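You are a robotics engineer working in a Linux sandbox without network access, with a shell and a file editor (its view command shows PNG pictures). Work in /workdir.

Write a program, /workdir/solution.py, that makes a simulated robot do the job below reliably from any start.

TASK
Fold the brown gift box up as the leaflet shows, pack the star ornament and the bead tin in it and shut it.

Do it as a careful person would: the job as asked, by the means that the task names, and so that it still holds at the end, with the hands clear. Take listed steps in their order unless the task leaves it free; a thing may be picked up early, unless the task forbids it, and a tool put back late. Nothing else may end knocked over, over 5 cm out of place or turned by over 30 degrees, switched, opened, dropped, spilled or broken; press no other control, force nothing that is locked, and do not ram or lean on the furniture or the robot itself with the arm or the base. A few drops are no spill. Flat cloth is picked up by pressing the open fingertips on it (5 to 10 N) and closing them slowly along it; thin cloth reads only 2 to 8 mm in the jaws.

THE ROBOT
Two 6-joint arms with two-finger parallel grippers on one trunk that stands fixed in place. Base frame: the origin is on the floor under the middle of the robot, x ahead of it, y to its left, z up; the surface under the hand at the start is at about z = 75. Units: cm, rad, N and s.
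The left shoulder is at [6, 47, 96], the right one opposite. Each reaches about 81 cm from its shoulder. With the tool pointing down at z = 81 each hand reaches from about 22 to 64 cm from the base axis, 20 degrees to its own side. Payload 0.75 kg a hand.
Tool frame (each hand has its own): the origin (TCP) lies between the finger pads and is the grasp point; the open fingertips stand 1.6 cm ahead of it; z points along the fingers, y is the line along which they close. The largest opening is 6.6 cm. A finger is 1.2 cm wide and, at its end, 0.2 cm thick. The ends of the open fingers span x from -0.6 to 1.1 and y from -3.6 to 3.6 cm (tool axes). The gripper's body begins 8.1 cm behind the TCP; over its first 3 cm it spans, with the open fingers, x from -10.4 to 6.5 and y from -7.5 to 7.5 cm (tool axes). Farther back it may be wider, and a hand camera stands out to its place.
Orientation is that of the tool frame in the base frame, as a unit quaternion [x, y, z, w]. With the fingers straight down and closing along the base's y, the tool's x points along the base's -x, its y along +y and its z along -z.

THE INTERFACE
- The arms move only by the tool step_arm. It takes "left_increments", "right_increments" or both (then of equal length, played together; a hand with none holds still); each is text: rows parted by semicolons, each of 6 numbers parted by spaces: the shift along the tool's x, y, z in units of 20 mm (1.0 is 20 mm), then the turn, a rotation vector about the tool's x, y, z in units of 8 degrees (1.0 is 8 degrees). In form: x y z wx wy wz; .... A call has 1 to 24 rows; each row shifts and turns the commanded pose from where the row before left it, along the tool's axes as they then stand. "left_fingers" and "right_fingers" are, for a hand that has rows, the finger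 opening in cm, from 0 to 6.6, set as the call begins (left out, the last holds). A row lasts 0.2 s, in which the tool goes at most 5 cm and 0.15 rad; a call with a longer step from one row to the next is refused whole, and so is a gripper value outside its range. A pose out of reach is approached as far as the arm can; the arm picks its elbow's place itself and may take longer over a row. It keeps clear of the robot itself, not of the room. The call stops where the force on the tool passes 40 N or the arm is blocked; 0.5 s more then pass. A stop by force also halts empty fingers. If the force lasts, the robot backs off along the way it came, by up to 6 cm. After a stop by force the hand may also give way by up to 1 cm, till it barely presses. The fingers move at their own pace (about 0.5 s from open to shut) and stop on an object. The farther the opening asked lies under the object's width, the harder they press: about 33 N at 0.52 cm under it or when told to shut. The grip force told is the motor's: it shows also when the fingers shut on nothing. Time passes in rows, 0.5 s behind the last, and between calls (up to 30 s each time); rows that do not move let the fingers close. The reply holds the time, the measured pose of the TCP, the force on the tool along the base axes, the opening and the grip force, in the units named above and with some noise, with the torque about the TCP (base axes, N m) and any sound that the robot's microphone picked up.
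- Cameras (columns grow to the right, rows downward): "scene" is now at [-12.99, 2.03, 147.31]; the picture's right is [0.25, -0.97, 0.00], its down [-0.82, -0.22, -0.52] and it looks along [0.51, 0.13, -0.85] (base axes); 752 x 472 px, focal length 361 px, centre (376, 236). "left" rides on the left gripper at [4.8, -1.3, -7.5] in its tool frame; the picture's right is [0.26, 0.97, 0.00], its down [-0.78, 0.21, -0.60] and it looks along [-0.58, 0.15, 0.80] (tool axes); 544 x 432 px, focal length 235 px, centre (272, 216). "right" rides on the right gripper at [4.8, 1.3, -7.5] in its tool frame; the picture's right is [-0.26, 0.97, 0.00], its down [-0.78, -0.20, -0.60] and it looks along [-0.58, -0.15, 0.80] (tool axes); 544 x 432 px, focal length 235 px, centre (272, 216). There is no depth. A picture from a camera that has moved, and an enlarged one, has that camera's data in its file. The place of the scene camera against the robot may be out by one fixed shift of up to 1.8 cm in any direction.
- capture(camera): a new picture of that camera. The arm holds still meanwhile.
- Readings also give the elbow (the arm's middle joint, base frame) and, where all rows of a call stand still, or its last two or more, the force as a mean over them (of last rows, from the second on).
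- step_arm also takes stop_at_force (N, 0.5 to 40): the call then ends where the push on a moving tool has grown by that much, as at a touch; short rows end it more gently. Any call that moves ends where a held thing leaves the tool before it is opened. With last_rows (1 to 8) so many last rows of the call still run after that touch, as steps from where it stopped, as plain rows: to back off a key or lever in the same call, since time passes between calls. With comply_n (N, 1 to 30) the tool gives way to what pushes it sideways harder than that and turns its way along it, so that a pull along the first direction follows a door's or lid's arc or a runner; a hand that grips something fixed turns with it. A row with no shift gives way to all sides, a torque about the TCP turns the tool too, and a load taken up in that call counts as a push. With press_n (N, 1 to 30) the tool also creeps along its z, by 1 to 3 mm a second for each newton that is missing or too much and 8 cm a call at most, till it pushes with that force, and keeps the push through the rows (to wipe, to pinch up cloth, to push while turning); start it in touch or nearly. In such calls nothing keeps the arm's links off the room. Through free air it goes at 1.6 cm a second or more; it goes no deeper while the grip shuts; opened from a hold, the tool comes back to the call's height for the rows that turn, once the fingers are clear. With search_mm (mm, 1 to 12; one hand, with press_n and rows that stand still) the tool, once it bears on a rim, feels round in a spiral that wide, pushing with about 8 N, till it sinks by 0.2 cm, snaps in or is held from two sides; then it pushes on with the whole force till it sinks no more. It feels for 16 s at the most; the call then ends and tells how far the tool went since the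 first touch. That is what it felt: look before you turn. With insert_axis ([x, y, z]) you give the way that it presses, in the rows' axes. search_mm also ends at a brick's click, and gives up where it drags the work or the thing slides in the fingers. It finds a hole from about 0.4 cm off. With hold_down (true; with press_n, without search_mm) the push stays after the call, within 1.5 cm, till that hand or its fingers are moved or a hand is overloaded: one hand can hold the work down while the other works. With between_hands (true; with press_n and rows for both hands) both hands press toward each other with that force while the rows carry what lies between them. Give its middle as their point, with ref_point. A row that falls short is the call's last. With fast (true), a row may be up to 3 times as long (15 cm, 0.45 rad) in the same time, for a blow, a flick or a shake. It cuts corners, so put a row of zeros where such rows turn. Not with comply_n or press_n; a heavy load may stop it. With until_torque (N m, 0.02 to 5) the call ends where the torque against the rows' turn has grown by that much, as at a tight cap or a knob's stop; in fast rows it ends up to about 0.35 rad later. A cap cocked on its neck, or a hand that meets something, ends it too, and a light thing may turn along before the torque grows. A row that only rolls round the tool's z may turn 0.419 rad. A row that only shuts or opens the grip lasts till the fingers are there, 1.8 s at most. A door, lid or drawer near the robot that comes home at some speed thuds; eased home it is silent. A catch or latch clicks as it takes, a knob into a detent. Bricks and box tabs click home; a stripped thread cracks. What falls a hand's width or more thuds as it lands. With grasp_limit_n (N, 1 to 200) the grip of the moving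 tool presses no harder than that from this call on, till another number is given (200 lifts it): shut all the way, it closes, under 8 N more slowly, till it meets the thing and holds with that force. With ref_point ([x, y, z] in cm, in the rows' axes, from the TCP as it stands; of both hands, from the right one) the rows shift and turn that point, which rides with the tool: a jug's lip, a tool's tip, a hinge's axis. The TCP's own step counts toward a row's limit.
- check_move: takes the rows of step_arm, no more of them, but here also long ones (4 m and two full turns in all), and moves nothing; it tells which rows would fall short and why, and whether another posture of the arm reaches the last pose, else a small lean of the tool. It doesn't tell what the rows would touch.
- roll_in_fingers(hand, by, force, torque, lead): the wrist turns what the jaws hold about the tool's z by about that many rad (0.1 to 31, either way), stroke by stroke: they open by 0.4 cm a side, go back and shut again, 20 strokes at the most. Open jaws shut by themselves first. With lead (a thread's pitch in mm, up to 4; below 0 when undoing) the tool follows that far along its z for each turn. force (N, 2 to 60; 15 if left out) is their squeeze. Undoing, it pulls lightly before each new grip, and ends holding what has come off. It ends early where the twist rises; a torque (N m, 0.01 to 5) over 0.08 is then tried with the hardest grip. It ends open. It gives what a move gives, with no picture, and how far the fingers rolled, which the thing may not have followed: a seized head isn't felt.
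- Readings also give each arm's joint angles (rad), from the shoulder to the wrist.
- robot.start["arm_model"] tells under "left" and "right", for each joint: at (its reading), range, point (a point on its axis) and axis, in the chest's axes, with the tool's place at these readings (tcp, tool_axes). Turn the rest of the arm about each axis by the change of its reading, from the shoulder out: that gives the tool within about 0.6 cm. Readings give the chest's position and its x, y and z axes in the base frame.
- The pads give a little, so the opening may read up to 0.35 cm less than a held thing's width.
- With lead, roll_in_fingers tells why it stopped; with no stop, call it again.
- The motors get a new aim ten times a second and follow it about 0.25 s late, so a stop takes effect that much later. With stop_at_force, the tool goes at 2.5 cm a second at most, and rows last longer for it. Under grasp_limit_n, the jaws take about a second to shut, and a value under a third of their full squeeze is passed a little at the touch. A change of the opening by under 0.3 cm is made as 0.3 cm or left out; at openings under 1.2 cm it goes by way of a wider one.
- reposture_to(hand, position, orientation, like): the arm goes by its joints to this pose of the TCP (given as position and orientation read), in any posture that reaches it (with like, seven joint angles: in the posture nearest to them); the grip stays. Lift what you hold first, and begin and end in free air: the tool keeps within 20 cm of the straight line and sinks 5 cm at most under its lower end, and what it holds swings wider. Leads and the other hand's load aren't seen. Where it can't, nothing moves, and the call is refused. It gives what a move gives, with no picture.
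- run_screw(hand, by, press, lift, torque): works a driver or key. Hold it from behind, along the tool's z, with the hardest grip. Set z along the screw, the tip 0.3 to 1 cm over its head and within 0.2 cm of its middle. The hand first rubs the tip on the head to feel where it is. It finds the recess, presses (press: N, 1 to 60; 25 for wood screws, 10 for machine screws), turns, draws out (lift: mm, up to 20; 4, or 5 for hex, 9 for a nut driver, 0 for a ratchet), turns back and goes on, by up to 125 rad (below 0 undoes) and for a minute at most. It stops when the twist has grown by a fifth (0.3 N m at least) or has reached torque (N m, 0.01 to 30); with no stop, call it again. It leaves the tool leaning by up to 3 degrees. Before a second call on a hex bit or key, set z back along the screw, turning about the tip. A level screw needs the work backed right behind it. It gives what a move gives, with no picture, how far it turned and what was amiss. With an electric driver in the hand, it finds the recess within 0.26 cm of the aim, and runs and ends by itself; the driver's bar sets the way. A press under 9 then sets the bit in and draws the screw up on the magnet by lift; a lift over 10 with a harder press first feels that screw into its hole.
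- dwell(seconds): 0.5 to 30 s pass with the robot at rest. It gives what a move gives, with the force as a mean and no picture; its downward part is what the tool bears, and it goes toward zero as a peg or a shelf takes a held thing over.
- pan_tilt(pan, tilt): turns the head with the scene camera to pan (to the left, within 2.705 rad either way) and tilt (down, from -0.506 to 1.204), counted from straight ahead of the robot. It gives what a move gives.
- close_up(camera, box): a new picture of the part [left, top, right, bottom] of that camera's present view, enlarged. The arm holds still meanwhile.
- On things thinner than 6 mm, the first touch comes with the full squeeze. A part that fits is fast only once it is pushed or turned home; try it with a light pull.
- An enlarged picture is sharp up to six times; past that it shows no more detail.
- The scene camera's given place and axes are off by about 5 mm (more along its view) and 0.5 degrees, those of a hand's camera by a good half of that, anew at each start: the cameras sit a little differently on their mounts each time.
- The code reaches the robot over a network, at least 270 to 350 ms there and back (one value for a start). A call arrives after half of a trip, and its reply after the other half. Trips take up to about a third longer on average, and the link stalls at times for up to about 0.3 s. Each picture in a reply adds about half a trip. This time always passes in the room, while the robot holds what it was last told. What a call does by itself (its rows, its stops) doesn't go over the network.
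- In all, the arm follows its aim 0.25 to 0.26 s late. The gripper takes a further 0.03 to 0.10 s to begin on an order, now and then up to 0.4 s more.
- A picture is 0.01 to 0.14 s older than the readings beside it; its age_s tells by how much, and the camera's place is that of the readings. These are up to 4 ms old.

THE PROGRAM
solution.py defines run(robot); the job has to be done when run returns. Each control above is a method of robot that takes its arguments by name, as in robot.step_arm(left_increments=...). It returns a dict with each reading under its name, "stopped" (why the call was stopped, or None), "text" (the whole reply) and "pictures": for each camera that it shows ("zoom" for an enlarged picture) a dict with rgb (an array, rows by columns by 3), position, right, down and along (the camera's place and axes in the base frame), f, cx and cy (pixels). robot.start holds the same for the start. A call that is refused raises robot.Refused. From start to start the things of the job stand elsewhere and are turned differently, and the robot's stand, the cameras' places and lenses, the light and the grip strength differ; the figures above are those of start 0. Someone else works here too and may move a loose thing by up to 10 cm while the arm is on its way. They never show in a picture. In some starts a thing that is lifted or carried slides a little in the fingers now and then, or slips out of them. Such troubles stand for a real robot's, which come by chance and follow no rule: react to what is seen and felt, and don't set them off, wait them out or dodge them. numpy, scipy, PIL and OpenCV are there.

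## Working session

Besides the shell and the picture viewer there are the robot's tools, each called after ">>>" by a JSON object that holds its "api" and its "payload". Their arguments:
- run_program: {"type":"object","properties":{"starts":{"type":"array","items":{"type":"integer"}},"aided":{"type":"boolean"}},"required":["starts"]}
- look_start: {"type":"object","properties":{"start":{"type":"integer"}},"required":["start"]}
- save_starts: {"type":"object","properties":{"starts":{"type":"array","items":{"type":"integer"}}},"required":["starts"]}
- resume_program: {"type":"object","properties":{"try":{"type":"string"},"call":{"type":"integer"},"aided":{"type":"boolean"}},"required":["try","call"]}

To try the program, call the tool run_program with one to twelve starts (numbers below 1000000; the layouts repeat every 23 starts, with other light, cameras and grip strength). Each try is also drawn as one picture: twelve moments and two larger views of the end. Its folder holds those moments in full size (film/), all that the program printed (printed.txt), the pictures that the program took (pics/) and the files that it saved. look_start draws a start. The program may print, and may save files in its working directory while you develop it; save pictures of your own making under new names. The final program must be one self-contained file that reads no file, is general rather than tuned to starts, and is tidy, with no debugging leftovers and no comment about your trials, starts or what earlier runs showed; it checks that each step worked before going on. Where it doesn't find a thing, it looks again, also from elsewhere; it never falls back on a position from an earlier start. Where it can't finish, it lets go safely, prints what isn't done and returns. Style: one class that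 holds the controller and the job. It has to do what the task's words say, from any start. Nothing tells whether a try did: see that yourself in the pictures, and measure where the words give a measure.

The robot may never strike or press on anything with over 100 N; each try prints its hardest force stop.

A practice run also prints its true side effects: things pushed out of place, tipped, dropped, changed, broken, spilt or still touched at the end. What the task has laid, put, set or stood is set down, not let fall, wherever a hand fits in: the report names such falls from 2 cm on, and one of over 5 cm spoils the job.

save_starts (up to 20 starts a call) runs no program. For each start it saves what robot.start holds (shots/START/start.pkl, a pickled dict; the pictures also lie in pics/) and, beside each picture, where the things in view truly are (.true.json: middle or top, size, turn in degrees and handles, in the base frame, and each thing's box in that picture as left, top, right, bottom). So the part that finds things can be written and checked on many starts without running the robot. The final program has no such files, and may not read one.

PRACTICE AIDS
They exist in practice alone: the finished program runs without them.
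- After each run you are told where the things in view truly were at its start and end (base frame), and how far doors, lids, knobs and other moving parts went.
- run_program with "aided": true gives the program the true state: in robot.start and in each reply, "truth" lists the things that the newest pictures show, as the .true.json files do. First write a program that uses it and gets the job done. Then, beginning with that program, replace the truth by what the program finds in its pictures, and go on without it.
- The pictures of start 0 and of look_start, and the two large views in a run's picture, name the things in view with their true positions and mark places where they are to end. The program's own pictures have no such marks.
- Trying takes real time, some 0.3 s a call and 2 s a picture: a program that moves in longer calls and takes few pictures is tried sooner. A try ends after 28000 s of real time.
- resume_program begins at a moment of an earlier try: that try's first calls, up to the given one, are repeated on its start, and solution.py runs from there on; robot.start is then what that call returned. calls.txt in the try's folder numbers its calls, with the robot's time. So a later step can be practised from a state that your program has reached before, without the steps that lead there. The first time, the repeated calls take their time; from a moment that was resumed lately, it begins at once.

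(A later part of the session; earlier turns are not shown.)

```bash
cd /workdir && cat src/d_vision.py src/e_planner.py
```

```text
    # ------------------------------------------------------------------------ the eyes

    def camera_pose(self, view):
        error = self.state[ERRORS[view.camera]]
        askew = twist((0, 0, 0), error[3:6])
        if view.camera == 'scene':
            return shift(*error[:3]) @ view.pose @ askew
        mount = self.arms[view.camera].mount
        return self.tool(view.camera, view.joints) @ inverse(TIP_TO_TOOL) @ askew @ TIP_TO_TOOL @ mount

    def pixels(self, view, points):
        return project(view, inverse(self.camera_pose(view)), points)

    def snap(self, camera, around=None):
        """Take a picture; that of the scene camera is enlarged around the given points, else around the box."""
        if camera == 'scene':
            seen = self.pixels(self.head, apply(self.box(), rim_points(self.shape())) if around is None else around)
            low, high = seen.min(0) - 14, seen.max(0) + 14
            corners = np.r_[np.maximum(low, 0), np.minimum(high, self.head.size)]
            picture = self.call('close_up', camera=camera, box=[int(value) for value in corners])['pictures']['zoom']
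        else:
            picture = self.call('capture', camera=camera)['pictures'][camera]
        view = develop(camera, picture)
        if camera != 'scene':
            view.joints = self.joints(camera)
            if self.arms[camera].mount is None:
                self.arms[camera].mount = camera_mount(view)
        return view

    def evidence(self, view):
        """+1 for card on the mat, -1 for bare mat, 0 for what tells nothing."""
        if self.mat is None:
            return view.card - view.green
        camera, (width, height) = self.camera_pose(view), view.size
        rays = np.c_[(grid(range(0, height, 4), range(0, width, 4))[:, ::-1] + 1.5 - view.centre) / view.focus,
                     np.ones(-(-width // 4) * -(-height // 4))] @ camera[:3, :3].T
        ground = camera[:3, 3] + rays * ((camera[2, 3] - MAT_HEIGHT) / np.maximum(-rays[:, 2], 1e-3))[:, None]
        free = ((ground[:, :2] > self.mat[0] + 1) & (ground[:, :2] < self.mat[1] - 1)).all(1)
        free &= clearance(ground[:, None], 1., self.clutter) > 0
        free = cv2.resize(free.reshape(-1, -(-width // 4)).astype(np.float32), (width, height))
        return view.card * free - view.green

    def search(self, view, image, points, weights, place, height, spans, steps):
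        """The place (x, y, yaw) near a guess where weighted points collect the most from an image, and that sum."""
        camera = inverse(self.camera_pose(view))
        scale = view.focus / max(5., np.linalg.norm(apply(camera, [(*place[:2], height)])))
        for step in steps:
            soft = np.pad(cv2.GaussianBlur(image, (0, 0), max(.5, .4 * step[0] * scale)), 1)
            offsets = grid(*(np.arange(-round(span / size), round(span / size) + 1) * size
                             for span, size in zip(spans, (step[0], *step))))
            scores = []
            for part in np.array_split(offsets, len(offsets) // 2000 + 1):
                seen = project(view, camera @ lying(place + part, height), points)
                column, row = np.moveaxis(np.clip(np.rint(seen), -1, view.size).astype(int) + 1, -1, 0)
                scores.append(soft[row, column] @ weights)
            scores = np.concatenate(scores)
            best = np.argmax(scores - .002 * np.linalg.norm(offsets / (1, 1, 5), axis=1) / step[0] ** .5)
            place, spans = place + offsets[best], (step[0], step[0], min(spans[2], step[1]))
        return place, scores[best]

    def sight_box(self, view, spans):
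        """Find the box roughly by its outline, and pull the estimate toward it."""
        points = rim_points(self.shape(), .35)[~PIECES.crease]
        steps = [step for step in ((1.6, 6), (.6, 2), (.25, .8)) if step[0] < spans[0] / 2]
        place, score = self.search(view, self.evidence(view), points, np.full(len(points), 1 / len(points)),
                                   self.state[PLACE].copy(), MAT_HEIGHT, spans, steps)
        camera, chosen = self.camera_pose(view), np.flatnonzero(~PIECES.crease)[::6]
        seen, prior = apply(lying(place, MAT_HEIGHT), points[::6]), (self.state.copy(), inverse(self.spread))
        rays = apply(inverse(camera), seen)
        inside = (np.abs(project(view, np.eye(4), rays) / view.size - .5) < .5).all(1)
        if view.camera == 'scene':
            self.state[PLACE] = place
            return score
        for _ in range(3):
            camera, rows = self.camera_pose(view), []
            model = apply(self.box(), points[::6])[inside]
            sight = unit(rays[inside] @ camera[:3, :3].T)
            for axis in (0, 1):
                across = unit(np.cross(sight, camera[:3, axis]))
                rows.append((self.sensitivity(view, model, across, PIECES.panel[chosen][inside] * 0),
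                             ((camera[:3, 3] - model) * across).sum(1), np.full(len(model), 4.)))
            self.update(rows, *prior)
        return score

    def sensitivity(self, view, points, across, panels):
        """How far points of the box seem to move along `across` for each number of the estimate."""
        def about(pivots, axes):
            return np.einsum('ni,nki->nk', across, np.cross(axes, points[:, None] - pivots))

        frames, camera = self.box() @ panel_frames(self.shape()), self.camera_pose(view)
        rates = np.zeros((len(points), len(self.state)))
        rates[:, PLACE] = np.c_[across[:, :2], np.radians(about(frames[0, :3, 3], [(0, 0, 1)]))]
        rates[:, ANGLES] = np.radians(about(frames[1:, :3, 3], frames[1:, :3, 0])) * CARRIES[panels, 1:]
        if view.camera == 'scene':
            rates[:, ERRORS['scene']] = -np.c_[across, about(camera[:3, 3], camera[:3, :3].T)]
        else:
            error = self.state[ERRORS[view.camera]]
            tips = self.tool(view.camera, view.joints) @ inverse(TIP_TO_TOOL)
            pivots, axes = joint_axes(view.camera, view.joints + error[6:])
            rates[:, ERRORS[view.camera]] = -np.c_[across, about(tips[:3, 3], tips[:3, :3].T), about(pivots + error[:3], axes)]
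        return rates

    def update(self, rows, prior, information):
        """One Gauss-Newton step on rows of (sensitivity, offset, weight); gives the new information matrix."""
        rates, offsets, weights = (np.concatenate(part) for part in zip(*rows))
        total = information + rates.T @ (rates * weights[:, None])
        self.state += np.linalg.solve(total, rates.T @ (weights * offsets) + information @ (prior - self.state))
        return total

    def edges(self, view, shape, panels, reach):
        """Look for the visible outline pieces of some panels within about `reach` of where they should be."""
        camera, frames = self.camera_pose(view), self.box() @ panel_frames(shape)
        eye, chosen = camera[:3, 3], np.flatnonzero(panels[PIECES.panel])
        frame = frames[PIECES.panel[chosen]]
        along, outward, points = (np.einsum('nij,nj->ni', frame[:, :3, :3], part[chosen])
                                  for part in (PIECES.along, PIECES.outward, PIECES.centre))
        points = points + frame[:, :3, 3]
        across = unit(np.cross(along, points - eye))
        across *= np.sign((across * outward).sum(1))[:, None]
        slant = (frame[:, :3, 2] * across).sum(1)
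        points = points + frame[:, :3, 2] * np.sign(slant)[:, None] * CARD / 2
        cut_face = CARD * np.abs(slant) * (((eye - points) * outward).sum(1) > 0)
        depth = first_hit(frames, eye, points + .06 * across, PIECES.panel[chosen])
        distance, bare = (points - eye) @ camera[:3, 2], np.isinf(depth)
        inside = (np.abs(project(view, inverse(camera), points) / view.size - .5) < .485).all(1)
        keep = inside & (distance > 3) & (depth > -.25) & (bare | ~PIECES.crease[chosen])
        chosen, points, along, across, cut_face, distance, bare = (
            part[keep] for part in (chosen, points, along, across, cut_face, distance, bare))
        step = np.maximum(.06, distance / view.focus)[:, None]
        count = int(np.clip(2.2 * reach / .06, 3, 18)) + 7
        offsets = np.arange(-count, count + 1) * step
        lines = points[:, None] + along[:, None] * (PIECES.size[chosen, None] * np.linspace(-.4, .4, 6))[..., None]
        seen = project(view, inverse(camera), lines[:, None] + (offsets[..., None] * across[:, None])[:, :, None])
        score = edge_scores(view, seen, bare, np.rint(cut_face[:, None] / step).astype(int))
        peak = (score[:, 1:-1] >= score[:, :-2]) & (score[:, 1:-1] > score[:, 2:])
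        gated = score[:, 1:-1] * peak * np.exp(-.5 * (offsets[:, 1:-1] / np.maximum(reach, 1.2 * step)) ** 2)
        rows, best = np.arange(len(score)), gated.argmax(1) + 1
        before, at, after = (score[rows, best + k] for k in (-1, 0, 1))
        offset = offsets[rows, best] + step[:, 0] * np.clip(.5 * (before - after) / np.minimum(before - 2 * at + after, -1e-6), -.5, .5)
        return Record(panel=PIECES.panel[chosen], size=PIECES.size[chosen], points=points, across=across, offset=offset,
                      strength=np.minimum(gated.max(1, initial=0), 1), pixel=distance / view.focus,
                      open=sample(view.open, seen[:, count]).mean(1) > .9)

    def fit(self, views, panels, reaches):
        """Refine the whole estimate on the edges of some panels; gives the new information matrix."""
        prior, information = self.state.copy(), inverse(self.spread)
        for reach in reaches:
            rows = []
            for view in views:
                found = self.edges(view, self.shape(), panels, reach)
                weight = found.size * (found.strength > .2) * found.strength / (.15 ** 2 + (1.5 * found.pixel) ** 2)
                weight /= 1 + (found.offset / (reach / 2.5 + found.pixel / 2)) ** 2
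                rows.append((self.sensitivity(view, found.points, found.across, found.panel), found.offset, weight))
            total = self.update(rows, prior, information)
        return total

    def coverage(self, view, shape, evidence):
        """The evidence for card inside the box's outline, in square cm."""
        corners = apply(self.box() @ panel_frames(shape), np.pad(OUTLINES, ((0, 0), (0, 0), (0, 1))))
        camera = inverse(self.camera_pose(view))
        mask = np.zeros(evidence.shape, np.uint8)
        for outline in apply(camera, corners):
            outline = clip_near(outline)
            if len(outline):
                cv2.fillPoly(mask, [np.rint(8 * project(view, np.eye(4), outline)).astype(np.int32)], 1, shift=3)
        distance = np.linalg.norm(apply(camera, self.box()[None, :3, 3]))
        return cv2.sumElems(evidence * mask)[0] * (distance / view.focus) ** 2

    def scan(self, views, name):
        """Try a crease at all its angles and keep the one that the pictures bear out best."""
        panels, expected = CARRIES[:, NAMES.index(name)], self.angle(name)
        evidence = [self.evidence(view) for view in views]

        def support(angle):
            shape, total = {**self.shape(), name: angle}, -min(abs(angle - expected), 20) / 10
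            for view, image in zip(views, evidence):
                found = self.edges(view, shape, panels, .12)
                total += (found.size * found.open * (found.strength - .3)).sum() + .5 * self.coverage(view, shape, image)
            return total

        self.state[ANGLES][NAMES.index(name) - 1] = max(np.arange(-12, 126, 2.), key=support)

    def refit(self, views, spans=(13, 13, 24)):
        """Bring the estimate up to date from pictures taken while the box lay still."""
        self.doubt(PLACE, (1, 1, 3))
        self.doubt(ANGLES, [12. if name in self.unsure else 1.5 for name in NAMES[1:]])
        for view in views:
            if view.camera == 'scene':
                self.sight_box(view, spans)
            else:
                self.doubt(ERRORS[view.camera], ARM_DRIFT)
        unsure = [name for name in NAMES if name in self.unsure]
        if unsure:
            self.fit(views, ~CARRIES[:, [NAMES.index(name) for name in unsure]].any(1), (.5, .3, .2))
            for name in unsure:
                self.scan(views, name)
        self.spread = inverse(self.fit(views, np.ones(len(NAMES), bool), (.5, .35, .25, .18, .14, .14)))
        self.unsure.clear()

    def survey(self):
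        """Find the mat and what else lies on it; whatever is beyond its sides counts as occupied."""
        self.head = view = develop('scene', self.call('capture', camera='scene')['pictures']['scene'])
        xs, ys = np.arange(18, 90, .5), np.arange(-75, 55, .5)
        seen = self.pixels(view, grid(xs, ys, [MAT_HEIGHT])).reshape(len(xs), len(ys), 2)
        green = cv2.morphologyEx((sample(view.green, seen) > .5).astype(np.uint8), cv2.MORPH_CLOSE, np.ones((3, 3)))
        _, labels, stats, _ = cv2.connectedComponentsWithStats(green)
        rows, columns = np.nonzero(green.astype(bool) & (stats[labels, cv2.CC_STAT_AREA] > 200))
        if not len(rows):
            return False
        self.mat = np.percentile(np.c_[xs[rows], ys[columns]], (.3, 99.7), axis=0)
        (near, right), (far, left) = self.mat
        self.clutter = []
        if self.state[PLACE].any():
            ground = grid(xs, ys, [MAT_HEIGHT])
            rays = unit(ground - self.camera_pose(view)[:3, 3])
            box = clearance((ground[:, None] - rays[:, None] * np.arange(0, 26, 1.5)[:, None]), 1.1,
                            panel_blocks(self.shape(), self.box())) < 0
            other = ((ground[:, :2] > self.mat[0] + .7) & (ground[:, :2] < (min(far, 62), left - .7))).all(1) & ~box
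            other = other.reshape(green.shape) & ~green.astype(bool)
            other = cv2.morphologyEx(other.astype(np.uint8), cv2.MORPH_OPEN, np.ones((5, 5)))
            for contour in cv2.findContours(other, cv2.RETR_EXTERNAL, cv2.CHAIN_APPROX_SIMPLE)[0]:
                centre, size, yaw = cv2.minAreaRect(np.c_[xs[contour[:, 0, 1]], ys[contour[:, 0, 0]]].astype(np.float32))
                half = np.array(size) / 2 + .3
                self.clutter.append(block((*-half, -1), (*half, 2.4), shift(*centre, MAT_HEIGHT) @ rz(yaw)))
        self.obstacles = self.clutter + [
            block((-99, -199, 0), (19, 199, 84.5)), block((72, -199, 0), (199, 199, 140)),
            block((30, -199, 0), (199, right - 2, 85)), block((0, left + 1, 0), (199, 199, 81))]
        return True

    def find_thing(self, name, view, guess, spans):
        """Where the star or the tin is seen, with the height that it stands at, or None."""
        thing = THINGS[name]
        turns = 36 if name == 'star ornament' else 0
        place, height = np.array(guess, float), MAT_HEIGHT + BOARD_HEIGHT
        for steps in ([(.7, 12), (.2, 4)], [(.2, 3), (.07, 1)]):
            place, score = self.search(view, getattr(view, thing.colour), *thing.marks, place, height, (*spans, turns), steps)
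            height, spans, turns = self.floor(place), (.8, .8), min(turns, 6)
        return Record(place=place, height=height, score=score) if score > .45 else None

    def floor(self, place):
        """The height of what lies under a place: the base of the box, the board or the mat."""
        point = np.array([(*place[:2], MAT_HEIGHT)])
        if np.abs(apply(inverse(self.box()), point)[0, :2]).max() < 7.6:
            return MAT_HEIGHT + CARD
        boards = [part for part in self.clutter if part[2][:2].max() > 6.5]
        return MAT_HEIGHT + BOARD_HEIGHT * (clearance(point, 0, boards) < 0)

    # ------------------------------------------------------------------------ the planner

    def strain(self, hand, places, task, obstacles=None):
        """What each way of doing a task costs a hand, with the box at each of the places."""
        balls, costs = hand_balls(task.opening), []
        for some in np.array_split(places, task.tools.size * len(places) // 500000 + 1):
            tools = lying(some, MAT_HEIGHT)[:, None, None] @ task.tools
            joints, slack = self.solve(hand, tools)
            cost = (task.costs + shortfall(joint_margin(joints).min(-1) - .03, .25) + shortfall(slack.min(-1) - task.slack, 2.5)
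                    + .1 * np.abs(joints[..., 5]).max(-1) + BARRED * (np.abs(np.diff(joints, axis=-2)) > 3.3).any((-1, -2)))
            viable = cost < BARRED
            centres = apply(tools[viable], balls[:, :3])
            off_mat = ((centres[..., -2:, 0] < self.mat[0, 0] + 1) & (centres[..., -2:, 2] < MAT_HEIGHT + 1.3)).any((-1, -2))
            cost[viable] += shortfall(clearance(centres, balls[:, 3], obstacles or self.obstacles).min(-1) + .2, 1.5) + BARRED * off_mat
            costs.append(cost)
        return np.vstack(costs)

    def crowding(self, places, shape):
        """What it costs that the box comes near other things, or that its base leaves the mat."""
        rim = apply(lying(places, MAT_HEIGHT), rim_points(shape))
        return (shortfall(clearance(rim, 0, self.obstacles) - .3, 1.2)
                + shortfall(rim[..., PIECES.panel == 0, 0].min(-1) - self.mat[0, 0] + 3.5, 3.5))

    def passage(self):
        """What it costs to slide the box to each of the places."""
        here = self.state[PLACE]
        costs = self.crowding(np.linspace(here, self.places, 6), self.shape())
        return np.maximum(0, costs[1:].max(0) - costs[0]) + np.linalg.norm((self.places - here) / (20, 20, 60), axis=1)

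    def weigh(self, key, places):
        """The cost of a stage for each place of the box, leading hand and way, and the other hand's best ways."""
        first, *others = self.stages[key].tasks
        costs = np.stack([self.strain(hand, places, first) for hand in HANDS], 1)
        partners = np.zeros((len(others),) + costs.shape, np.int16)
        middle = lying(places.mean(0), MAT_HEIGHT)
        for lead, (hand, other) in enumerate((HANDS, HANDS[::-1])):
            for number, task in enumerate(others):
                helping = self.strain(other, places, task)
                mine, theirs = (part.min(0) < part.min() + 6 for part in (costs[:, lead], helping))
                clash = shortfall(arm_gaps(arm_balls(hand, middle @ first.tools[mine, -number:], first.opening),
                                           arm_balls(other, middle @ task.tools[theirs], task.opening)) + 1, 4)
                costs[:, lead, ~mine] += BARRED
                for row, offers in enumerate(helping[:, theirs]):
                    costs[row, lead, mine] += (clash + offers).min(1)
                    partners[number, row, lead, mine] = np.flatnonzero(theirs)[(clash + offers).argmin(1)]
        return costs, partners

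    def plan(self):
        """Work out, from the last stage backward, what each place of the box is worth for the rest of the job."""
        (near, right), (_, left) = self.mat
        places = grid(np.arange(near + 6, near + 23, 2), np.arange(max(right + 15, -28), min(left - 15, 28), 1.5),
                      180 * round(self.state[2] / 180) + np.arange(-37.5, 55, 7.5))
        crowding = {key: self.crowding(places, stage.shape) for key, stage in self.stages.items()}
        self.places = places[np.min(list(crowding.values()), 0) < BARRED]
        later = np.zeros(len(self.places))
        for key, stage in reversed(self.stages.items()):
            crowding = self.crowding(self.places, stage.shape)
            stage.later, stage.table = later, np.full((len(self.places),) + stage.used.shape, 3. * BARRED)
            stage.table[crowding < BARRED] = self.weigh(key, self.places[crowding < BARRED])[0]
            stage.table += crowding[:, None, None]
            worth = stage.table.min((1, 2)) + later
            later = np.minimum(worth - worth.min(), MOVE_COST)

    def choose(self, key, extra=0., held=None):
        """The hands and ways for a stage with the box where it is, and their cost; a way that has failed loses favour."""
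        stage = self.stages[key]
        costs, partners = self.weigh(key, self.state[None, PLACE])
        costs = costs[0] + extra + stage.used
        lead, option = held.index if held else np.unravel_index(costs.argmin(), costs.shape)
        ways = [way_of(stage.tasks[0], lead, option)]
        ways += [way_of(task, 1 - lead, partner[0, lead, option]) for task, partner in zip(stage.tasks[1:], partners)]
        return ways, costs[lead, option]

    def begin(self, key, extra=0.):
        """Move the box first if that pays, then share the stage's tasks out between the hands."""
        stage = self.stages[key]
        worth = (stage.table + extra).min((1, 2)) + stage.later
        for price in (MOVE_COST, 3 * MOVE_COST, BARRED, None):
            ways, cost = self.choose(key, extra)
            nearest = np.linalg.norm((self.places - self.state[PLACE]) / (1, 1, 4), axis=1).argmin()
            if price is None or not self.move_box(worth, cost + stage.later[nearest] - price):
                break
        self.chosen = key, ways[0].index
        return ways

    def move_box(self, worth, bid):
        """Take the box by a standing wall to a better place, if there is one that is worth less than the bid."""
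        walls = ['front'] if self.locked() else [name for name in ('right side', 'left side') if self.angle(name) > 62]
        if worth.min() >= bid or not walls:
            return False
        self.survey()
        worth, offers = worth + self.passage(), []
        for name in walls:
            grips = holding_front() if name == 'front' else carrying(name, self.angle(name))
            for lead, hand in enumerate(HANDS):
                effort = np.maximum(self.strain(hand, self.places, grips), self.strain(hand, self.state[None, PLACE], grips))
                costs = (worth[:, None] + effort / 3 + BARRED * (effort > BARRED)).min(0)
                offers.append((costs.min(), name, way_of(grips, lead, costs.argmin())))
        cost, name, way = min(offers, key=lambda offer: offer[0])
        if cost >= bid + 1:
            return False
        if name == 'front':
            self.hold_front(way)
        else:
            self.take(way, lambda: side_grip(name, way, self.angle(name)))
        self.haul(way.hand, worth - self.passage())
        self.review()
        return True

    def haul(self, hand, worth, lift=.3):
        """Slide the box, held by a wall, to the best of the places that this grip can take it to."""
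        tip, here = self.tip(hand), self.state[PLACE].copy()
        tool = tip @ rz(self.arms[hand].flip) @ TIP_TO_TOOL
        grip = Record(tools=np.array([[tool, back_off(tool, 4)]]), costs=0, opening=1, slack=.5)
        effort = self.strain(hand, self.places, grip)[:, 0]
        swing = np.abs(self.solve(hand, lying(self.places, MAT_HEIGHT) @ tool)[0] - self.arms[hand].aim).max(1)
        there = self.places[np.argmin(worth + self.passage() + effort / 3 + BARRED * ((effort > BARRED) | (swing > 2.5)))]
        path = inverse(self.box()) @ lying(np.linspace(here, there, 4), MAT_HEIGHT) @ tip
        try:
            self.go(hand, *above(path, lift), path[-1], pace=1.5, swing=4)
        finally:
            moved = inverse(self.box()) @ self.tool(hand, self.arms[hand].aim) @ inverse(tool)
            self.state[PLACE] = np.r_[place_of(self.box() @ moved)[:2], here[2] + place_of(moved)[2]]
```

```bash
cd /workdir && cat src/f_job.py
```

```text
    # ------------------------------------------------------------------------ what the steps have in common

    def locked(self):
        return self.angle('front') > 80 and self.angle('top', 'inner') > 145

    def review(self):
        """Let go, the hand that came last first, and look at the box from where the hands are and from above."""
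        for hand in self.engaged[::-1]:
            self.withdraw(hand)
        views = [self.snap(hand) for hand in HANDS if not self.parked(hand)]
        for hand in HANDS:
            self.park(hand)
        self.refit([self.snap('scene')] + views)

    def insist(self, goal, lack, step, tries):
        """Do a step till the pictures show that nothing is lacking; each try earns a little leniency."""
        for tried in range(tries):
            if lack() <= 1.5 * min(tried, 3):
                return True
            try:
                step()
            except RuntimeError as trouble:
                print(f'Trying to {goal}: {trouble}.')
                self.stages[self.chosen[0]].used[self.chosen[1]] += 1
            self.review()
        return lack() <= 4.5

    def reach(self, way, tip, jaws):
        """Bring a hand to where its work begins, and make sure that the box is still where it was."""
        self.withdraw(way.hand)
        self.arms[way.hand].flip, before = way.flip, self.state[PLACE].copy()
        self.travel(way.hand, self.tool_for(way.hand, tip), jaws)
        view = self.snap(way.hand)
        self.refit([view] if self.engaged else [self.snap('scene'), view])
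        if np.abs((self.state[PLACE] - before) / (1.5, 1.5, 5)).max() > 1:
            raise RuntimeError('the box has moved')
        return view

    def take(self, way, grip, jaws=2.5, depth=2.1, thickness=(.1, .6)):
        """Clasp a panel; `grip` gives the tip frame by the estimate as it then stands."""
        self.reach(way, back_off(grip(), depth + 2.5), jaws)
        self.settle(way.hand, back_off(grip(), depth + .7))
        self.go(way.hand, grip(), pace=1.5)
        self.seize(way.hand, *thickness)

    def hold_front(self, way):
        self.take(way, lambda: front_grip(way), depth=3.6, thickness=(.55, 1.3))

    def bear_on(self, way, spot, force):
        self.reach(way, back_off(spot, 5), 0)
        self.settle(way.hand, above(spot, .8))
        self.go(way.hand, spot, (spot, down(force)), pace=1.2)

    def overbend(self, hand, name, grip, top, rest):
        """Card springs back, so take a crease well past its place, let it set there and ease it back."""
        start = self.angle(name)
        self.expect({name: rest})
        self.go(hand, *[grip(angle) for angle in np.linspace(start, top, 12)])
        self.pause(5)
        self.go(hand, *[grip(angle) for angle in np.linspace(top, rest + 2, 7)])

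    # ------------------------------------------------------------------------ the steps

    def look_round(self):
        """Find the mat and the flat box, and learn from it how each arm's readings err."""
        for hand in HANDS:
            self.travel(hand, PARKED[hand], WIDE)
        for pan, tilt in ((-.15, .95), (-.45, .9), (.2, .9), (0, .7)):
            self.call('pan_tilt', pan=pan, tilt=tilt)
            if self.survey():
                self.state[PLACE] = (*self.mat.mean(0), 0)
                if self.sight_box(self.head, (*np.ptp(self.mat, axis=0) / 2 - 8, 180)) > .7:
                    break
        else:
            raise RuntimeError('the flat box is not to be seen')
        self.refit([self.snap('scene')])
        self.survey()
        for hand in HANDS:
            self.refit([self.overlook(hand, self.state[PLACE][:2])])
            self.park(hand)
        self.plan()

    def overlook(self, hand, spot):
        """A picture of a spot on the table, taken by a hand from well above."""
        heading = np.degrees(np.arctan2(*(SHOULDER[hand][:2] - spot)[::-1]))
        poses = (shift(*spot, MAT_HEIGHT) @ rz(heading) @ shift(back, 0, 19) @ ry(back - 10) @ rz(180) @ DOWN
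                 for back in range(10, 40, 4))
        self.travel(hand, next((pose for pose in poses if self.solve(hand, pose)[1] > 3), PARKED[hand]), WIDE)
        return self.snap(hand)

    def pinch(self, name, angle, way):
        """Break a crease of the flat card: one finger bears on this side of it, the other prises the edge up."""
        hand, rise, span = way.hand, LENGTHS[name] * sin(angle), LENGTHS[name] * cos(angle)
        jaws, press = span + 1, down(15 if angle > 6 else 20)

        def pivot(height, roll=-2.2, opening=jaws):
            return astride(name, way, -.5, height, roll, -opening / 2)

        self.reach(way, pivot(rise + 3), WIDE)
        self.settle(hand, pivot(rise + 1.1), jaws=jaws)
        self.go(hand, pivot(.3), (pivot(.3), press), pace=.5)
        self.expect({name: .5 * angle + 20})
        rolls = np.r_[np.linspace(-2.2, 2, 9), np.linspace(3, 22, 9), np.linspace(25.6, 40, 5)]
        self.go(hand, *[(pivot(.3 + .004 * max(roll, 0), roll, jaws - .55), press) for roll in rolls],
                jaws=0, grasp_limit_n=8 if angle < 2.5 else 11)
        self.pause(2.5)
        jaws = min(WIDE, max(jaws, self.opening(hand) + .7))
        self.go(hand, pivot(.6, 40, jaws), pivot(1.5, 32, jaws), pivot(4, 0, jaws), jaws=jaws, free=True)
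        self.engaged.remove(hand)

    def gather(self, name, way):
        """Shut the jaws round a side that is partly up, so that it rises between them."""
        self.reach(way, astride(name, way, 2, 6), WIDE)
        hand, angle, length = way.hand, self.angle(name), LENGTHS[name]
        rise, span = length * sin(angle), length * cos(angle)
        foot = astride(name, way, -.4, .3, 0, -span / 2 - .55)
        self.settle(hand, above(foot, rise + .5), jaws=span + 1.1)
        self.go(hand, foot, (foot, down(6)), pace=.7)
        self.expect({name: 50})
        self.arms[hand].gripping = True
        self.go(hand, (astride(name, way, -.2, .3, 0, -span / 2), down(6)), jaws=0, grasp_limit_n=10, wait=3)
        self.go(hand, *[astride(name, way, (length - rise / sin(a) / 2) * cos(a), .25 + .9 * (length * sin(a) - rise))
                        for a in np.linspace(angle, 90, 9)], jaws=0, grasp_limit_n=20, pace=.5, wait=2)
        self.seize(hand)

    def fold_side(self, name):
        angle, bending = self.angle(name), self.stages['bend', name]
        if angle < 22:
            return self.pinch(name, angle, *self.begin(('pinch', name)))
        if angle < 62:
            way, = self.begin(('pinch', name), bending.table.min(0))
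            self.survey()
            self.gather(name, way)
            out = self.tip(way.hand, measured=True)[2, 3] - CARD / 2
            self.haul(way.hand, bending.table[(slice(None), *way.index)] + bending.later)
        else:
            (way,), out = self.begin(('bend', name)), 3.
            self.take(way, lambda: side_grip(name, way, self.angle(name)))
        self.expect({name: 80})
        self.go(way.hand, *[side_grip(name, way, angle, out) for angle in np.linspace(90, 130, 6)],
                (side_grip(name, way, SIDE_BEND, out), down(16)))
        self.pause(5)
        self.go(way.hand, *[side_grip(name, way, angle, out) for angle in np.linspace(130, 82, 7)])
        self.haul(way.hand, bending.later)

    def fold_ear(self, name):
        side = PANELS[name].parent
        if self.locked():
            way, holder = self.begin(('ear again', name))
            self.hold_front(holder)
        else:
            way, holder = self.begin(('ear', name))
            self.bear_on(holder, finger_on(holder, CARD), 8)
        self.take(way, lambda: ear_grip(name, way, self.angle(name), self.angle(side)))
        upright = max(86, self.angle(side))
        self.overbend(way.hand, name, lambda angle: ear_grip(name, way, angle, upright), EAR_BEND, 86)

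    def loosen_inner(self):
        self.pinch('inner', self.angle(*ROLLED), *self.begin(('pinch', 'inner')))

    def curl_front(self):
        """Curl the inner wall over, then raise the front wall by it while the other hand keeps the base down."""
        raising = self.stages['raise', ]
        way, = self.begin(('curl',), raising.table.min(0))
        self.survey()
        self.take(way, lambda: inner_grip(way, [self.angle(name) for name in ROLLED]), 2.2, 1.9)
        self.expect(dict(top=15, inner=58))
        self.go(way.hand, *[inner_grip(way, angles) for angles in CURL[:3]], pace=1)
        self.haul(way.hand, raising.table[(slice(None), *way.index)] + raising.later, .1)
        self.go(way.hand, *[(inner_grip(way, angles), down(3)) for angles in CURL[3:]], pace=1)
        self.expect(dict(zip(ROLLED, CURL[-1])))
        _, holder = self.choose(('raise',), held=way)[0]
        self.bear_on(holder, finger_on(holder, CARD), 12)
        self.expect(dict(front=26, top=3, inner=52))
        self.go(way.hand, *[(inner_grip(way, angles), 5 * face(angles[0])) for angles in RAISE], pace=1)
        self.pause(3.5)
        self.go(way.hand, inner_grip(way, (24, 10, 46)), pace=1)
        self.withdraw(way.hand)

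    def push_front(self):
        """Push the front wall upright from below, so that its crease sets further."""
        way, holder = self.begin(('push',))
        self.bear_on(holder, finger_on(holder, CARD), 12)
        self.reach(way, above(front_push(way, max(self.angle('front') - 8, 9), 8.9), 3), 0)
        start = self.angle('front')
        under = max(start - 8, 9)
        self.settle(way.hand, front_push(way, under, 7.9), front_push(way, under, 5.9))
        self.expect(dict(front=49))
        self.go(way.hand, front_push(way, under), *[(front_push(way, angle), force * face(angle)) for angle, force
                                                    in zip(np.linspace(start, 86, 8), (1, 4, 5, 5, 5, 5, 5, 5))], pace=1)
        self.pause(4)
        self.go(way.hand, (front_push(way, 70), 3 * face(70)), front_push(way, 55), front_push(way, 40), front_push(way, 40, 7.9))

    def stand_sides(self, way):
        """Hold both sides upright: the jaws bear on the back ears' sloping corners and squeeze them together."""
        self.reach(way, above(over_ears(way, self.shape()), 4), WIDE)
        corners, lean = over_ears(way, self.shape()), 92 - self.angle('left side', 'right side') / 2
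        self.settle(way.hand, above(corners, .8))
        self.go(way.hand, corners, (corners, down(14)), pace=.4, wait=1)
        drift = 0
        for sink in 4.6 * np.radians(np.linspace(0, lean, int(max(lean, 0) / 3) + 2)[1:]):
            drift += .7 * (self.tip(way.hand, measured=True) - corners)[1, 3]
            self.go(way.hand, (shift(0, -drift, -sink) @ corners, down(14)), jaws=WIDE - 2 * sink, wait=2, grasp_limit_n=7)
        self.expect({'left side': 90, 'right side': 90})

    def roll_front(self):
        """Roll the inner wall over the ears, squeeze it against the front wall and press its tabs home."""
        way, clamp, presser = self.begin(('roll',))
        self.stand_sides(clamp)
        self.reach(way, shift(0, 2.5, .5) @ rolling(way, *ROLL[0]), ROLL[0][4])
        self.settle(way.hand, shift(y=1.2) @ rolling(way, *ROLL[0]))
        self.expect(dict(zip(ROLLED, ROLL[-1])))
        self.arms[way.hand].gripping = True
        for step in ROLL:
            *_, jaws, inward, downward = step
            self.go(way.hand, (rolling(way, *step), (0, -inward, -downward)), jaws=jaws, pace=1, swing=4, wait=3, grasp_limit_n=200)
        self.seize(way.hand, .55, 1.7)
        spot = finger_on(presser, 5.8)
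        self.reach(presser, above(spot, 2.5), 0)
        self.settle(presser.hand, above(spot, .7))
        self.expect(dict.fromkeys(ROLLED, 90))
        self.go(presser.hand, spot, (above(spot, -.4), down(15)), wait=1)
        self.go(way.hand, (above(self.tip(way.hand), -.3), down(6)), jaws=0, grasp_limit_n=11, wait=4)
        for force in (22, 30):
            self.go(presser.hand, (above(spot, -.4), down(force)), wait=4)

    def fold_front(self):
        if self.angle('front') < 16:
            self.curl_front()
        elif self.angle('front') < 42:
            self.push_front()
        else:
            self.roll_front()

    def fold_back(self):
        """One hand tips the box so that the other can take the flap, and by it raises the back wall and creases the lid."""
        way, holder = self.begin(('back',))
        hand, first = way.hand, lowering(*(self.angle(name) for name in ('back', 'lid', 'flap')))
        self.hold_front(holder)
        grip = self.tip(holder.hand)
        self.arms[hand].flip = way.flip
        self.travel(hand, self.tool_for(hand, back_off(flap_grip(way, *first[0]), 7)), 6.4)
        self.expect(dict(back=41, lid=12, flap=0))
        try:
            self.go(holder.hand, *[tilted(tilt) @ grip for tilt in np.linspace(0, first[0][0], 6)], swing=4)
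            self.settle(hand, back_off(flap_grip(way, *first[0]), 3.7))
            self.go(hand, flap_grip(way, *first[0]), pace=1.5)
            self.seize(hand)
            self.go_together({hand: [flap_grip(way, *angles) for angles in first],
                              holder.hand: [tilted(angles[0]) @ grip for angles in first]}, 9, 20)
        except RuntimeError:
            self.withdraw(hand)
            self.go(holder.hand, grip, swing=3)
            raise
        for path in (ERECT, CREASE_LID[:-1]):
            self.go(hand, *[flap_grip(way, *angles) for angles in path], pace=2.5)
            self.pause(4)
        self.go(hand, flap_grip(way, *CREASE_LID[-1]), pace=2.5)

    def fold_wing(self, name):
        way, holder = self.begin(('wing', name))
        self.hold_front(holder)
        self.take(way, lambda: wing_grip(name, way, self.shape(), self.angle(name)), 3, 1.6)
        self.overbend(way.hand, name, lambda angle: wing_grip(name, way, self.shape(), angle), WING_BEND, 88)

    def fold_flap(self):
        way, holder = self.begin(('flap',))
        self.hold_front(holder)
        self.take(way, lambda: flap_grip(way, 0, *(self.angle(name) for name in ('back', 'lid', 'flap'))), 3, 2.4)
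        ahead = [angles for angles in FOLD_FLAP[:4] if angles[3] > self.angle('flap')]
        self.expect(dict(back=39, lid=13, flap=65))
        self.go(way.hand, *[flap_grip(way, *angles) for angles in ahead], pace=2)
        self.pause(4)
        self.go(way.hand, *[flap_grip(way, *angles) for angles in FOLD_FLAP[4:]], pace=2)

    def seek(self, name):
        """Look for a thing all over the mat: from the head, then in the box and round it with the hands."""
        self.survey()
        middle, spans = (*self.mat.mean(0), 0), np.ptp(self.mat, axis=0) / 2 + 4
        found = self.find_thing(name, self.snap('scene', grid(*(self.mat.T + (-5, 5)), [MAT_HEIGHT])), middle, spans)
        for hand, aside in (('left', 0), ('left', 20), ('right', -20)):
            if found is None:
                found = self.find_thing(name, self.overlook(hand, self.state[PLACE][:2] + (0, aside)), middle, spans)
                self.park(hand)
        if found is None:
            raise RuntimeError('it is not to be seen')
        self.things[name] = found
        return lying(found.place, found.height)

    def packed(self, name):
        found = self.things.get(name)
        return found is not None and np.abs(apply(inverse(self.box()), [(*found.place[:2], 0)])[0, :2]).max() < 6

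    def pack(self, name):
        thing, pose = THINGS[name], self.seek(name)
        if self.packed(name):
            return
        fixed = self.obstacles[len(self.clutter):]
        effort = [self.strain(hand, self.state[None, PLACE], fetching(thing, inverse(self.box()) @ pose), fixed).min() for hand in HANDS]
        self.begin(('seat', name), np.array(effort)[:, None])
        fetch = fetching(thing, inverse(self.box()) @ pose, self.shape())
        costs = np.vstack([self.strain(hand, self.state[None, PLACE], fetch, fixed) for hand in HANDS])
        way = way_of(fetch, *np.unravel_index(costs.argmin(), costs.shape))
        hand, found = way.hand, self.things[name]

        def grip():
            return inverse(self.box()) @ lying(found.place, found.height) @ thing_grip(thing, way)

        view = self.reach(way, back_off(grip(), 7), WIDE)
        for _ in range(2):
            before, found = found, self.find_thing(name, view, found.place, (11, 11))
            if found is None or np.linalg.norm((found.place - before.place)[:2]) > 2.5:
                raise RuntimeError('it has moved')
            self.settle(hand, above(grip(), 2.6))
            view = self.snap(hand)
        self.go(hand, grip(), pace=1.2)
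        self.seize(hand, *thing.width, force=14)
        self.go(hand, above(grip(), 2.5), pace=1.5)
        self.seize(hand, *thing.width, force=14)
        self.go(hand, above(grip(), 6.2), seated(thing, way, 6.3), pace=2)
        self.settle(hand, seated(thing, way, 1.2))
        self.go(hand, seated(thing, way), (seated(thing, way), down(4)), pace=.6)
        self.grip(hand, self.opening(hand) + .9)
        self.go(hand, above(self.tip(hand), 6), free=True)
        self.engaged.remove(hand)
        self.arms[hand].gripping = False
        seat = place_of(self.box() @ shift(thing.seat, -.2))
        self.things[name] = self.find_thing(name, self.snap(hand), seat, (4, 4))

    def swing_lid(self, way, presser):
        """With the front wall held down, push the back wall upright and the lid over, till the wings have entered."""
        self.bear_on(presser, front_press(presser), 16)

        def first():
            return self.angle('back'), self.angle('lid'), 11, self.angle('back', 'lid') - 32, 0

        self.reach(way, lid_push(way, *first(), gap=3.5), SWING_JAWS)
        self.settle(way.hand, lid_push(way, *first(), gap=.8))
        path = [first()] + [step for step in SWING if step[0] + step[1] > self.angle('back', 'lid') + 8]
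        self.expect(dict(back=90, lid=58))
        steps = [(lid_push(way, *step), step[4] * face(-step[0] - step[1])) for step in path]
        self.go(way.hand, *steps, pace=.6)
        tip, force = steps[-1]
        self.go(way.hand, (tip, force - (0, 1.5, 0)))
        self.go(presser.hand, front_press(presser), shift(0, 3.7, 3) @ front_press(presser))
        self.engaged.remove(presser.hand)
        return tip, force - (0, 1.5, 0)

    def tuck_flap(self, way, pusher, push):
        """One finger curls the flap in while the other draws the lid down after it; the pushing hand backs them."""
        self.reach(way, tucking(way, 'flap', self.angle('lid'), self.angle('flap'), 2.3, gap=3), TUCK_JAWS)
        lid, flap = self.angle('lid'), self.angle('flap')
        self.settle(way.hand, tucking(way, 'flap', lid, flap, 2.3, gap=1))
        path = [(lid, angle, 2.3) for angle in np.linspace(flap, TUCK_BEND, 3)]
        path += [(angle, TUCK_BEND, (TUCK_JAWS * sin(angle + TUCK_SLOPE) - .19) / sin(TUCK_BEND))
                 for angle in (62, 68, 73, 77, 80) if angle > lid]
        self.expect(dict(lid=88, flap=90))
        for step in path:
            force = tuck_force(*step, flap) + down(2 * (step[0] > lid))
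            self.go_together({way.hand: [(tucking(way, 'flap', *step), force)],
                              pusher.hand: [(push[0], push[1] - (0, .8 * force[1], 0))]}, pace=.5)
        self.go_together({way.hand: [(tucking(way, 'lid', 80, 0, 12.94, 60), down(2)), (tucking(way, 'lid', 81, 0, 12.94, 75), down(3))],
                          pusher.hand: [push]}, swing=3)
        self.go(way.hand, (tucking(way, 'lid', 86, 0, 12.94, 75), down(4)), pace=.5, wait=2)
        self.go(way.hand, (tucking(way, 'lid', 90, 0, 12.94, 75), down(5)), pace=.5, wait=8)

    def shut(self):
        way, presser, tucker = self.begin(('shut',))
        self.tuck_flap(tucker, way, self.swing_lid(way, presser))

    # ------------------------------------------------------------------------ the job

    def goals(self):
        """The job in the leaflet's order: each goal with what it lacks, the step toward it and the tries it may take."""
        def crease(name, way, least, step, tries=4):
            return f'fold the {name} {way}', lambda: least - self.angle(name), partial(step, name), tries

        def thing(name):
            return f'pack the {name}', lambda: BARRED * (not self.packed(name)), partial(self.pack, name), 7

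        return [*(crease(f'{side} side', 'up', 77, self.fold_side, 9) for side in SIDES),
                *(crease(f'{side} back ear', 'in', 82, self.fold_ear) for side in SIDES),
                ('loosen the inner wall', lambda: 25 - self.angle(*ROLLED), self.loosen_inner, 7),
                *(crease(f'{side} front ear', 'in', 82, self.fold_ear) for side in SIDES),
                ('fold the front up and roll it in', lambda: BARRED * (not self.locked()), self.fold_front, 9),
                *(crease(f'{side} back ear', 'clear of the back', 84, self.fold_ear) for side in SIDES),
                ('fold the back up', lambda: 33 - self.angle('back'), self.fold_back, 4),
                *(crease(f'{side} wing', 'in', 85, self.fold_wing) for side in SIDES),
                ('fold the flap in', lambda: 58 - self.angle('flap'), self.fold_flap, 4),
                *map(thing, THINGS),
                ('shut the lid', lambda: 176 - self.angle('back', 'lid'), self.shut, 5)]

    def run(self):
        goals = self.goals()
        try:
            self.look_round()
            while goals and self.insist(*goals[0]):
                del goals[0]
        except RuntimeError as trouble:
            print(f'Stopped: {trouble}.')
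        for hand in dict.fromkeys(self.engaged[::-1] + list(HANDS)):
            try:
                self.park(hand)
            except RuntimeError as trouble:
                print(f'The {hand} hand is not parked: {trouble}.')
        print('Not done: ' + '; '.join(goal[0] for goal in goals) if goals else 'The box is folded, packed and shut.')


def run(robot):
    GiftBoxJob(robot).run()
```

```bash
cd /workdir && cat devrun.py tools/build.py solution.py; cat runs/057_start0/printed.txt
```

```text
"""Development wrapper: logs, checkpoints, and (aided) repairs the estimate from the truth."""
import sys,os,pickle,time,copy,traceback; sys.path.insert(0,'/workdir')
from final import *
np.set_printoptions(precision=1,suppress=True,linewidth=220)
TN={'front':'front wall','top':'wall top','inner':'inner wall','back':'back wall','flap':'lid flap','right wing':'right lid wing','left wing':'left lid wing'}
SHORT=dict(zip(NAMES,'base front top inner back lid flap Rs Rf Rb Rw Ls Lf Lb Lw'.split()))
def parse(truths):
    T={}
    for t in truths:
        for k in t or (): T[k['name']]=k
    ang={n:T['brown gift box '+TN.get(n,n)]['now'] for n in NAMES[1:] if 'brown gift box '+TN.get(n,n) in T}
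    b=T.get('brown gift box'); place=None
    if b: place=np.array([*b['centre'][:2],b['yaw']%360-180])
    return Record(angles=ang,place=place,tilt=b and b.get('tilt'),things={n:T[n] for n in THINGS if n in T},raw=T)
class Dev(GiftBoxJob):
    REPAIR=True; STOP=None; DETAIL=()
    def __init__(s,robot):
        super().__init__(robot); s.calls=0; s.nfit=0; s.t0=time.time(); s.known={}; s.step=''; s.last_truth=robot.start.get('truth')
    def say(s,*a): print('[%d %.0fs]'%(s.calls,s.reply['time_s']),*a,flush=True)
    def call(s,control,**a):
        s.calls+=1; r=super().call(control,**a)
        if r.get('pictures'): s.last_pic=next(iter(r['pictures'].values())); s.last_truth=r.get('truth')
        extra=[l for l in r['text'].split('\n') if l and not l.startswith(('time_s','left_','right_','chest','head pan','left joints','right joints','stops so far'))]
        if extra and control in('step_arm','dwell'): s.say('TEXT',' | '.join(extra)[:260])
        return r
    def snap(s,camera,around=None):
        v=super().snap(camera,around); v.raw=s.last_pic; v.truth=s.last_truth; return v
    def pause(s,seconds):
        super().pause(seconds); s.peek('held')
    def peek(s,tag,force=False):
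        if not(force or any(d in s.step for d in s.DETAIL)): return
        h=s.engaged[-1] if s.engaged else 'left'; v=s.snap(h); T=parse([v.truth]); s.npeek=getattr(s,'npeek',0)+1
        cv2.imwrite('p%03d.png'%s.npeek,v.raw['rgb'][...,::-1])
        s.say('peek',s.npeek,tag,T.place,T.tilt,' '.join('%s=%.0f'%(SHORT[n],a) for n,a in T.angles.items() if abs(a-s.known.get(n,0))>1.5),
              *['%s op %.2f miss %s'%(h[0],s.opening(h),(s.tip(h,True)-s.tip(h))[:3,3]) for h in s.engaged]); s.known.update(T.angles)
    def play(s,rows,jaws,free=False,**o):
        super().play(rows,jaws,free,**o)
        if s.engaged and not free and any(d+'!' in s.DETAIL for d in s.step.split()): s.peek('go',True)
    def refit(s,views,*a):
        s.nfit+=1; T=parse([v.truth for v in views])
        rec=dict(state=s.state.copy(),spread=s.spread.copy(),unsure=set(s.unsure),mat=s.mat,clutter=s.clutter,mount={h:s.arms[h].mount for h in HANDS},engaged=list(s.engaged),
                 views=[dict(camera=v.camera,joints=getattr(v,'joints',None),truth=v.truth,pic={k:(cv2.imencode('.png',x)[1] if k=='rgb' else x) for k,x in v.raw.items()}) for v in views],step=s.step,known=dict(s.known),args=a)
        t=time.time(); super().refit(views,*a); t=time.time()-t; note=''
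        if T.place is not None or T.angles:
            s.known.update(T.angles); err={n:s.angle(n)-x for n,x in T.angles.items()}; perr=s.state[PLACE]-T.place if T.place is not None else np.zeros(3)
            bad={n:e for n,e in err.items() if abs(e)>2.5 and n!='top' and not(n=='inner' and abs(e+err.get('top',0))<3)}
            note='true %s perr %s %s | '%(T.place,perr,'TILT%s'%T.tilt if T.tilt else '')+' '.join('%s=%.0f(%+.0f)'%(SHORT[n],T.angles[n],err[n]) for n in T.angles if n in rec['unsure'] or n in bad)
            if s.REPAIR and (max(map(abs,bad.values()),default=0)>5 or np.abs(perr/(.7,.7,2)).max()>1):
                note+=' REPAIRED'; s.state,s.spread=rec['state'].copy(),rec['spread'].copy()
                if T.place is not None: s.state[PLACE]=T.place
                s.state[ANGLES]=[s.known.get(n,s.angle(n)) for n in NAMES[1:]]
                s.spread[:17]=0; s.spread[:,:17]=0; s.doubt(slice(0,17),[.05]*3+[.3]*14)
                s.spread=inverse(s.fit(views,np.ones(len(NAMES),bool),(.8,.5,.35,.25,.18,.14)))
        else: note='est %s '%s.state[PLACE]+' '.join('%s=%.0f'%(SHORT[n],s.angle(n)) for n in NAMES if n in rec['unsure'])
        rec['after']=s.state.copy(); pickle.dump(rec,open('fit%03d.pkl'%s.nfit,'wb'))
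        if rec['unsure'] or 'REPAIRED' in note or '(' in note or s.nfit<4: s.say('fit',s.nfit,''.join(v.camera[0] for v in views),'%.0fs'%t,note)
    def begin(s,key,extra=0.):
        ways=super().begin(key,extra); s.step=' '.join(key)
        s.say('BEGIN',s.step,s.state[PLACE],'cost %.1f'%s.choose(key,extra)[1],[' '.join('%s'%v if k=='hand' else '%g'%v for k,v in vars(w).items() if k!='index') for w in ways]); return ways
    def haul(s,hand,*a):
        p=s.state[PLACE].copy(); super().haul(hand,*a); s.say('haul',hand,p,'->',s.state[PLACE])
    def find_thing(s,name,view,*a):
        f=super().find_thing(name,view,*a); T=parse([view.truth]).things.get(name); s.nthing=getattr(s,'nthing',0)+1
        cv2.imwrite('t%02d.png'%s.nthing,view.raw['rgb'][...,::-1])
        s.say('thing',s.nthing,name,view.camera,f and (f.place,f.height,round(float(f.score),2)),T and (T['centre'],T['yaw'],T['tilt'])); return f
    def checkpoint(s):
        st={k:v for k,v in s.__dict__.items() if k not in('robot','stages','reply','last_pic','head','places')}
        st['head']=Record(camera='scene',pose=s.head.pose,focus=s.head.focus,centre=s.head.centre,size=s.head.size)
        st['reply']={k:v for k,v in s.reply.items() if k!='pictures'}; st['goal']=s.goal_index
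        pickle.dump(st,open('ck%d.pkl'%s.calls,'wb'))
    def insist(s,goal,lack,step,tries):
        s.goal_index=[g[0] for g in s.goals()].index(goal)
        if s.goal_index<getattr(s,'first_goal',0): return True
        if s.STOP and s.STOP in goal: return False
        def logged():
            s.checkpoint(); s.say('GOAL',goal,'lack %.0f'%lack(),'real %.0f'%(time.time()-s.t0)); step()
        return super().insist(goal,lack,logged,min(tries,getattr(s,'TRIES',99)))
    def look_round(s):
        if not getattr(s,'resume',None): return super().look_round()
        st=pickle.load(open(s.resume,'rb')); s.first_goal=st.pop('goal'); st.pop('t0'); [st.pop(k,None) for k in list(st) if k.isupper() or k in('resume','first_goal')]; s.__dict__.update(st); s.plan()
def launch(robot,**o):
    d=Dev(robot); d.__dict__.update(o)
    try: d.run()
    except Exception: traceback.print_exc(file=sys.stdout)
    d.say('END real %.0f'%(time.time()-d.t0))
import glob
order=['a_geometry','b2_pictures','b_stages','c_control','d_vision','e_planner','f_job']
import os
open('/workdir/final.py','w').write(''.join(open(f'/workdir/src/{n}.py').read() for n in order if os.path.exists(f'/workdir/src/{n}.py')))
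import sys; sys.path.insert(0,'/workdir')
from devrun import launch
def run(robot):
    launch(robot,STOP='left side')
Stopped: the flat box is not to be seen.
Not done: fold the right side up; fold the left side up; fold the right back ear in; fold the left back ear in; loosen the inner wall; fold the right front ear in; fold the left front ear in; fold the front up and roll it in; fold the right back ear clear of the back; fold the left back ear clear of the back; fold the back up; fold the right wing in; fold the left wing in; fold the flap in; pack the star ornament; pack the bead tin; shut the lid
[10 18s] END real 8
```

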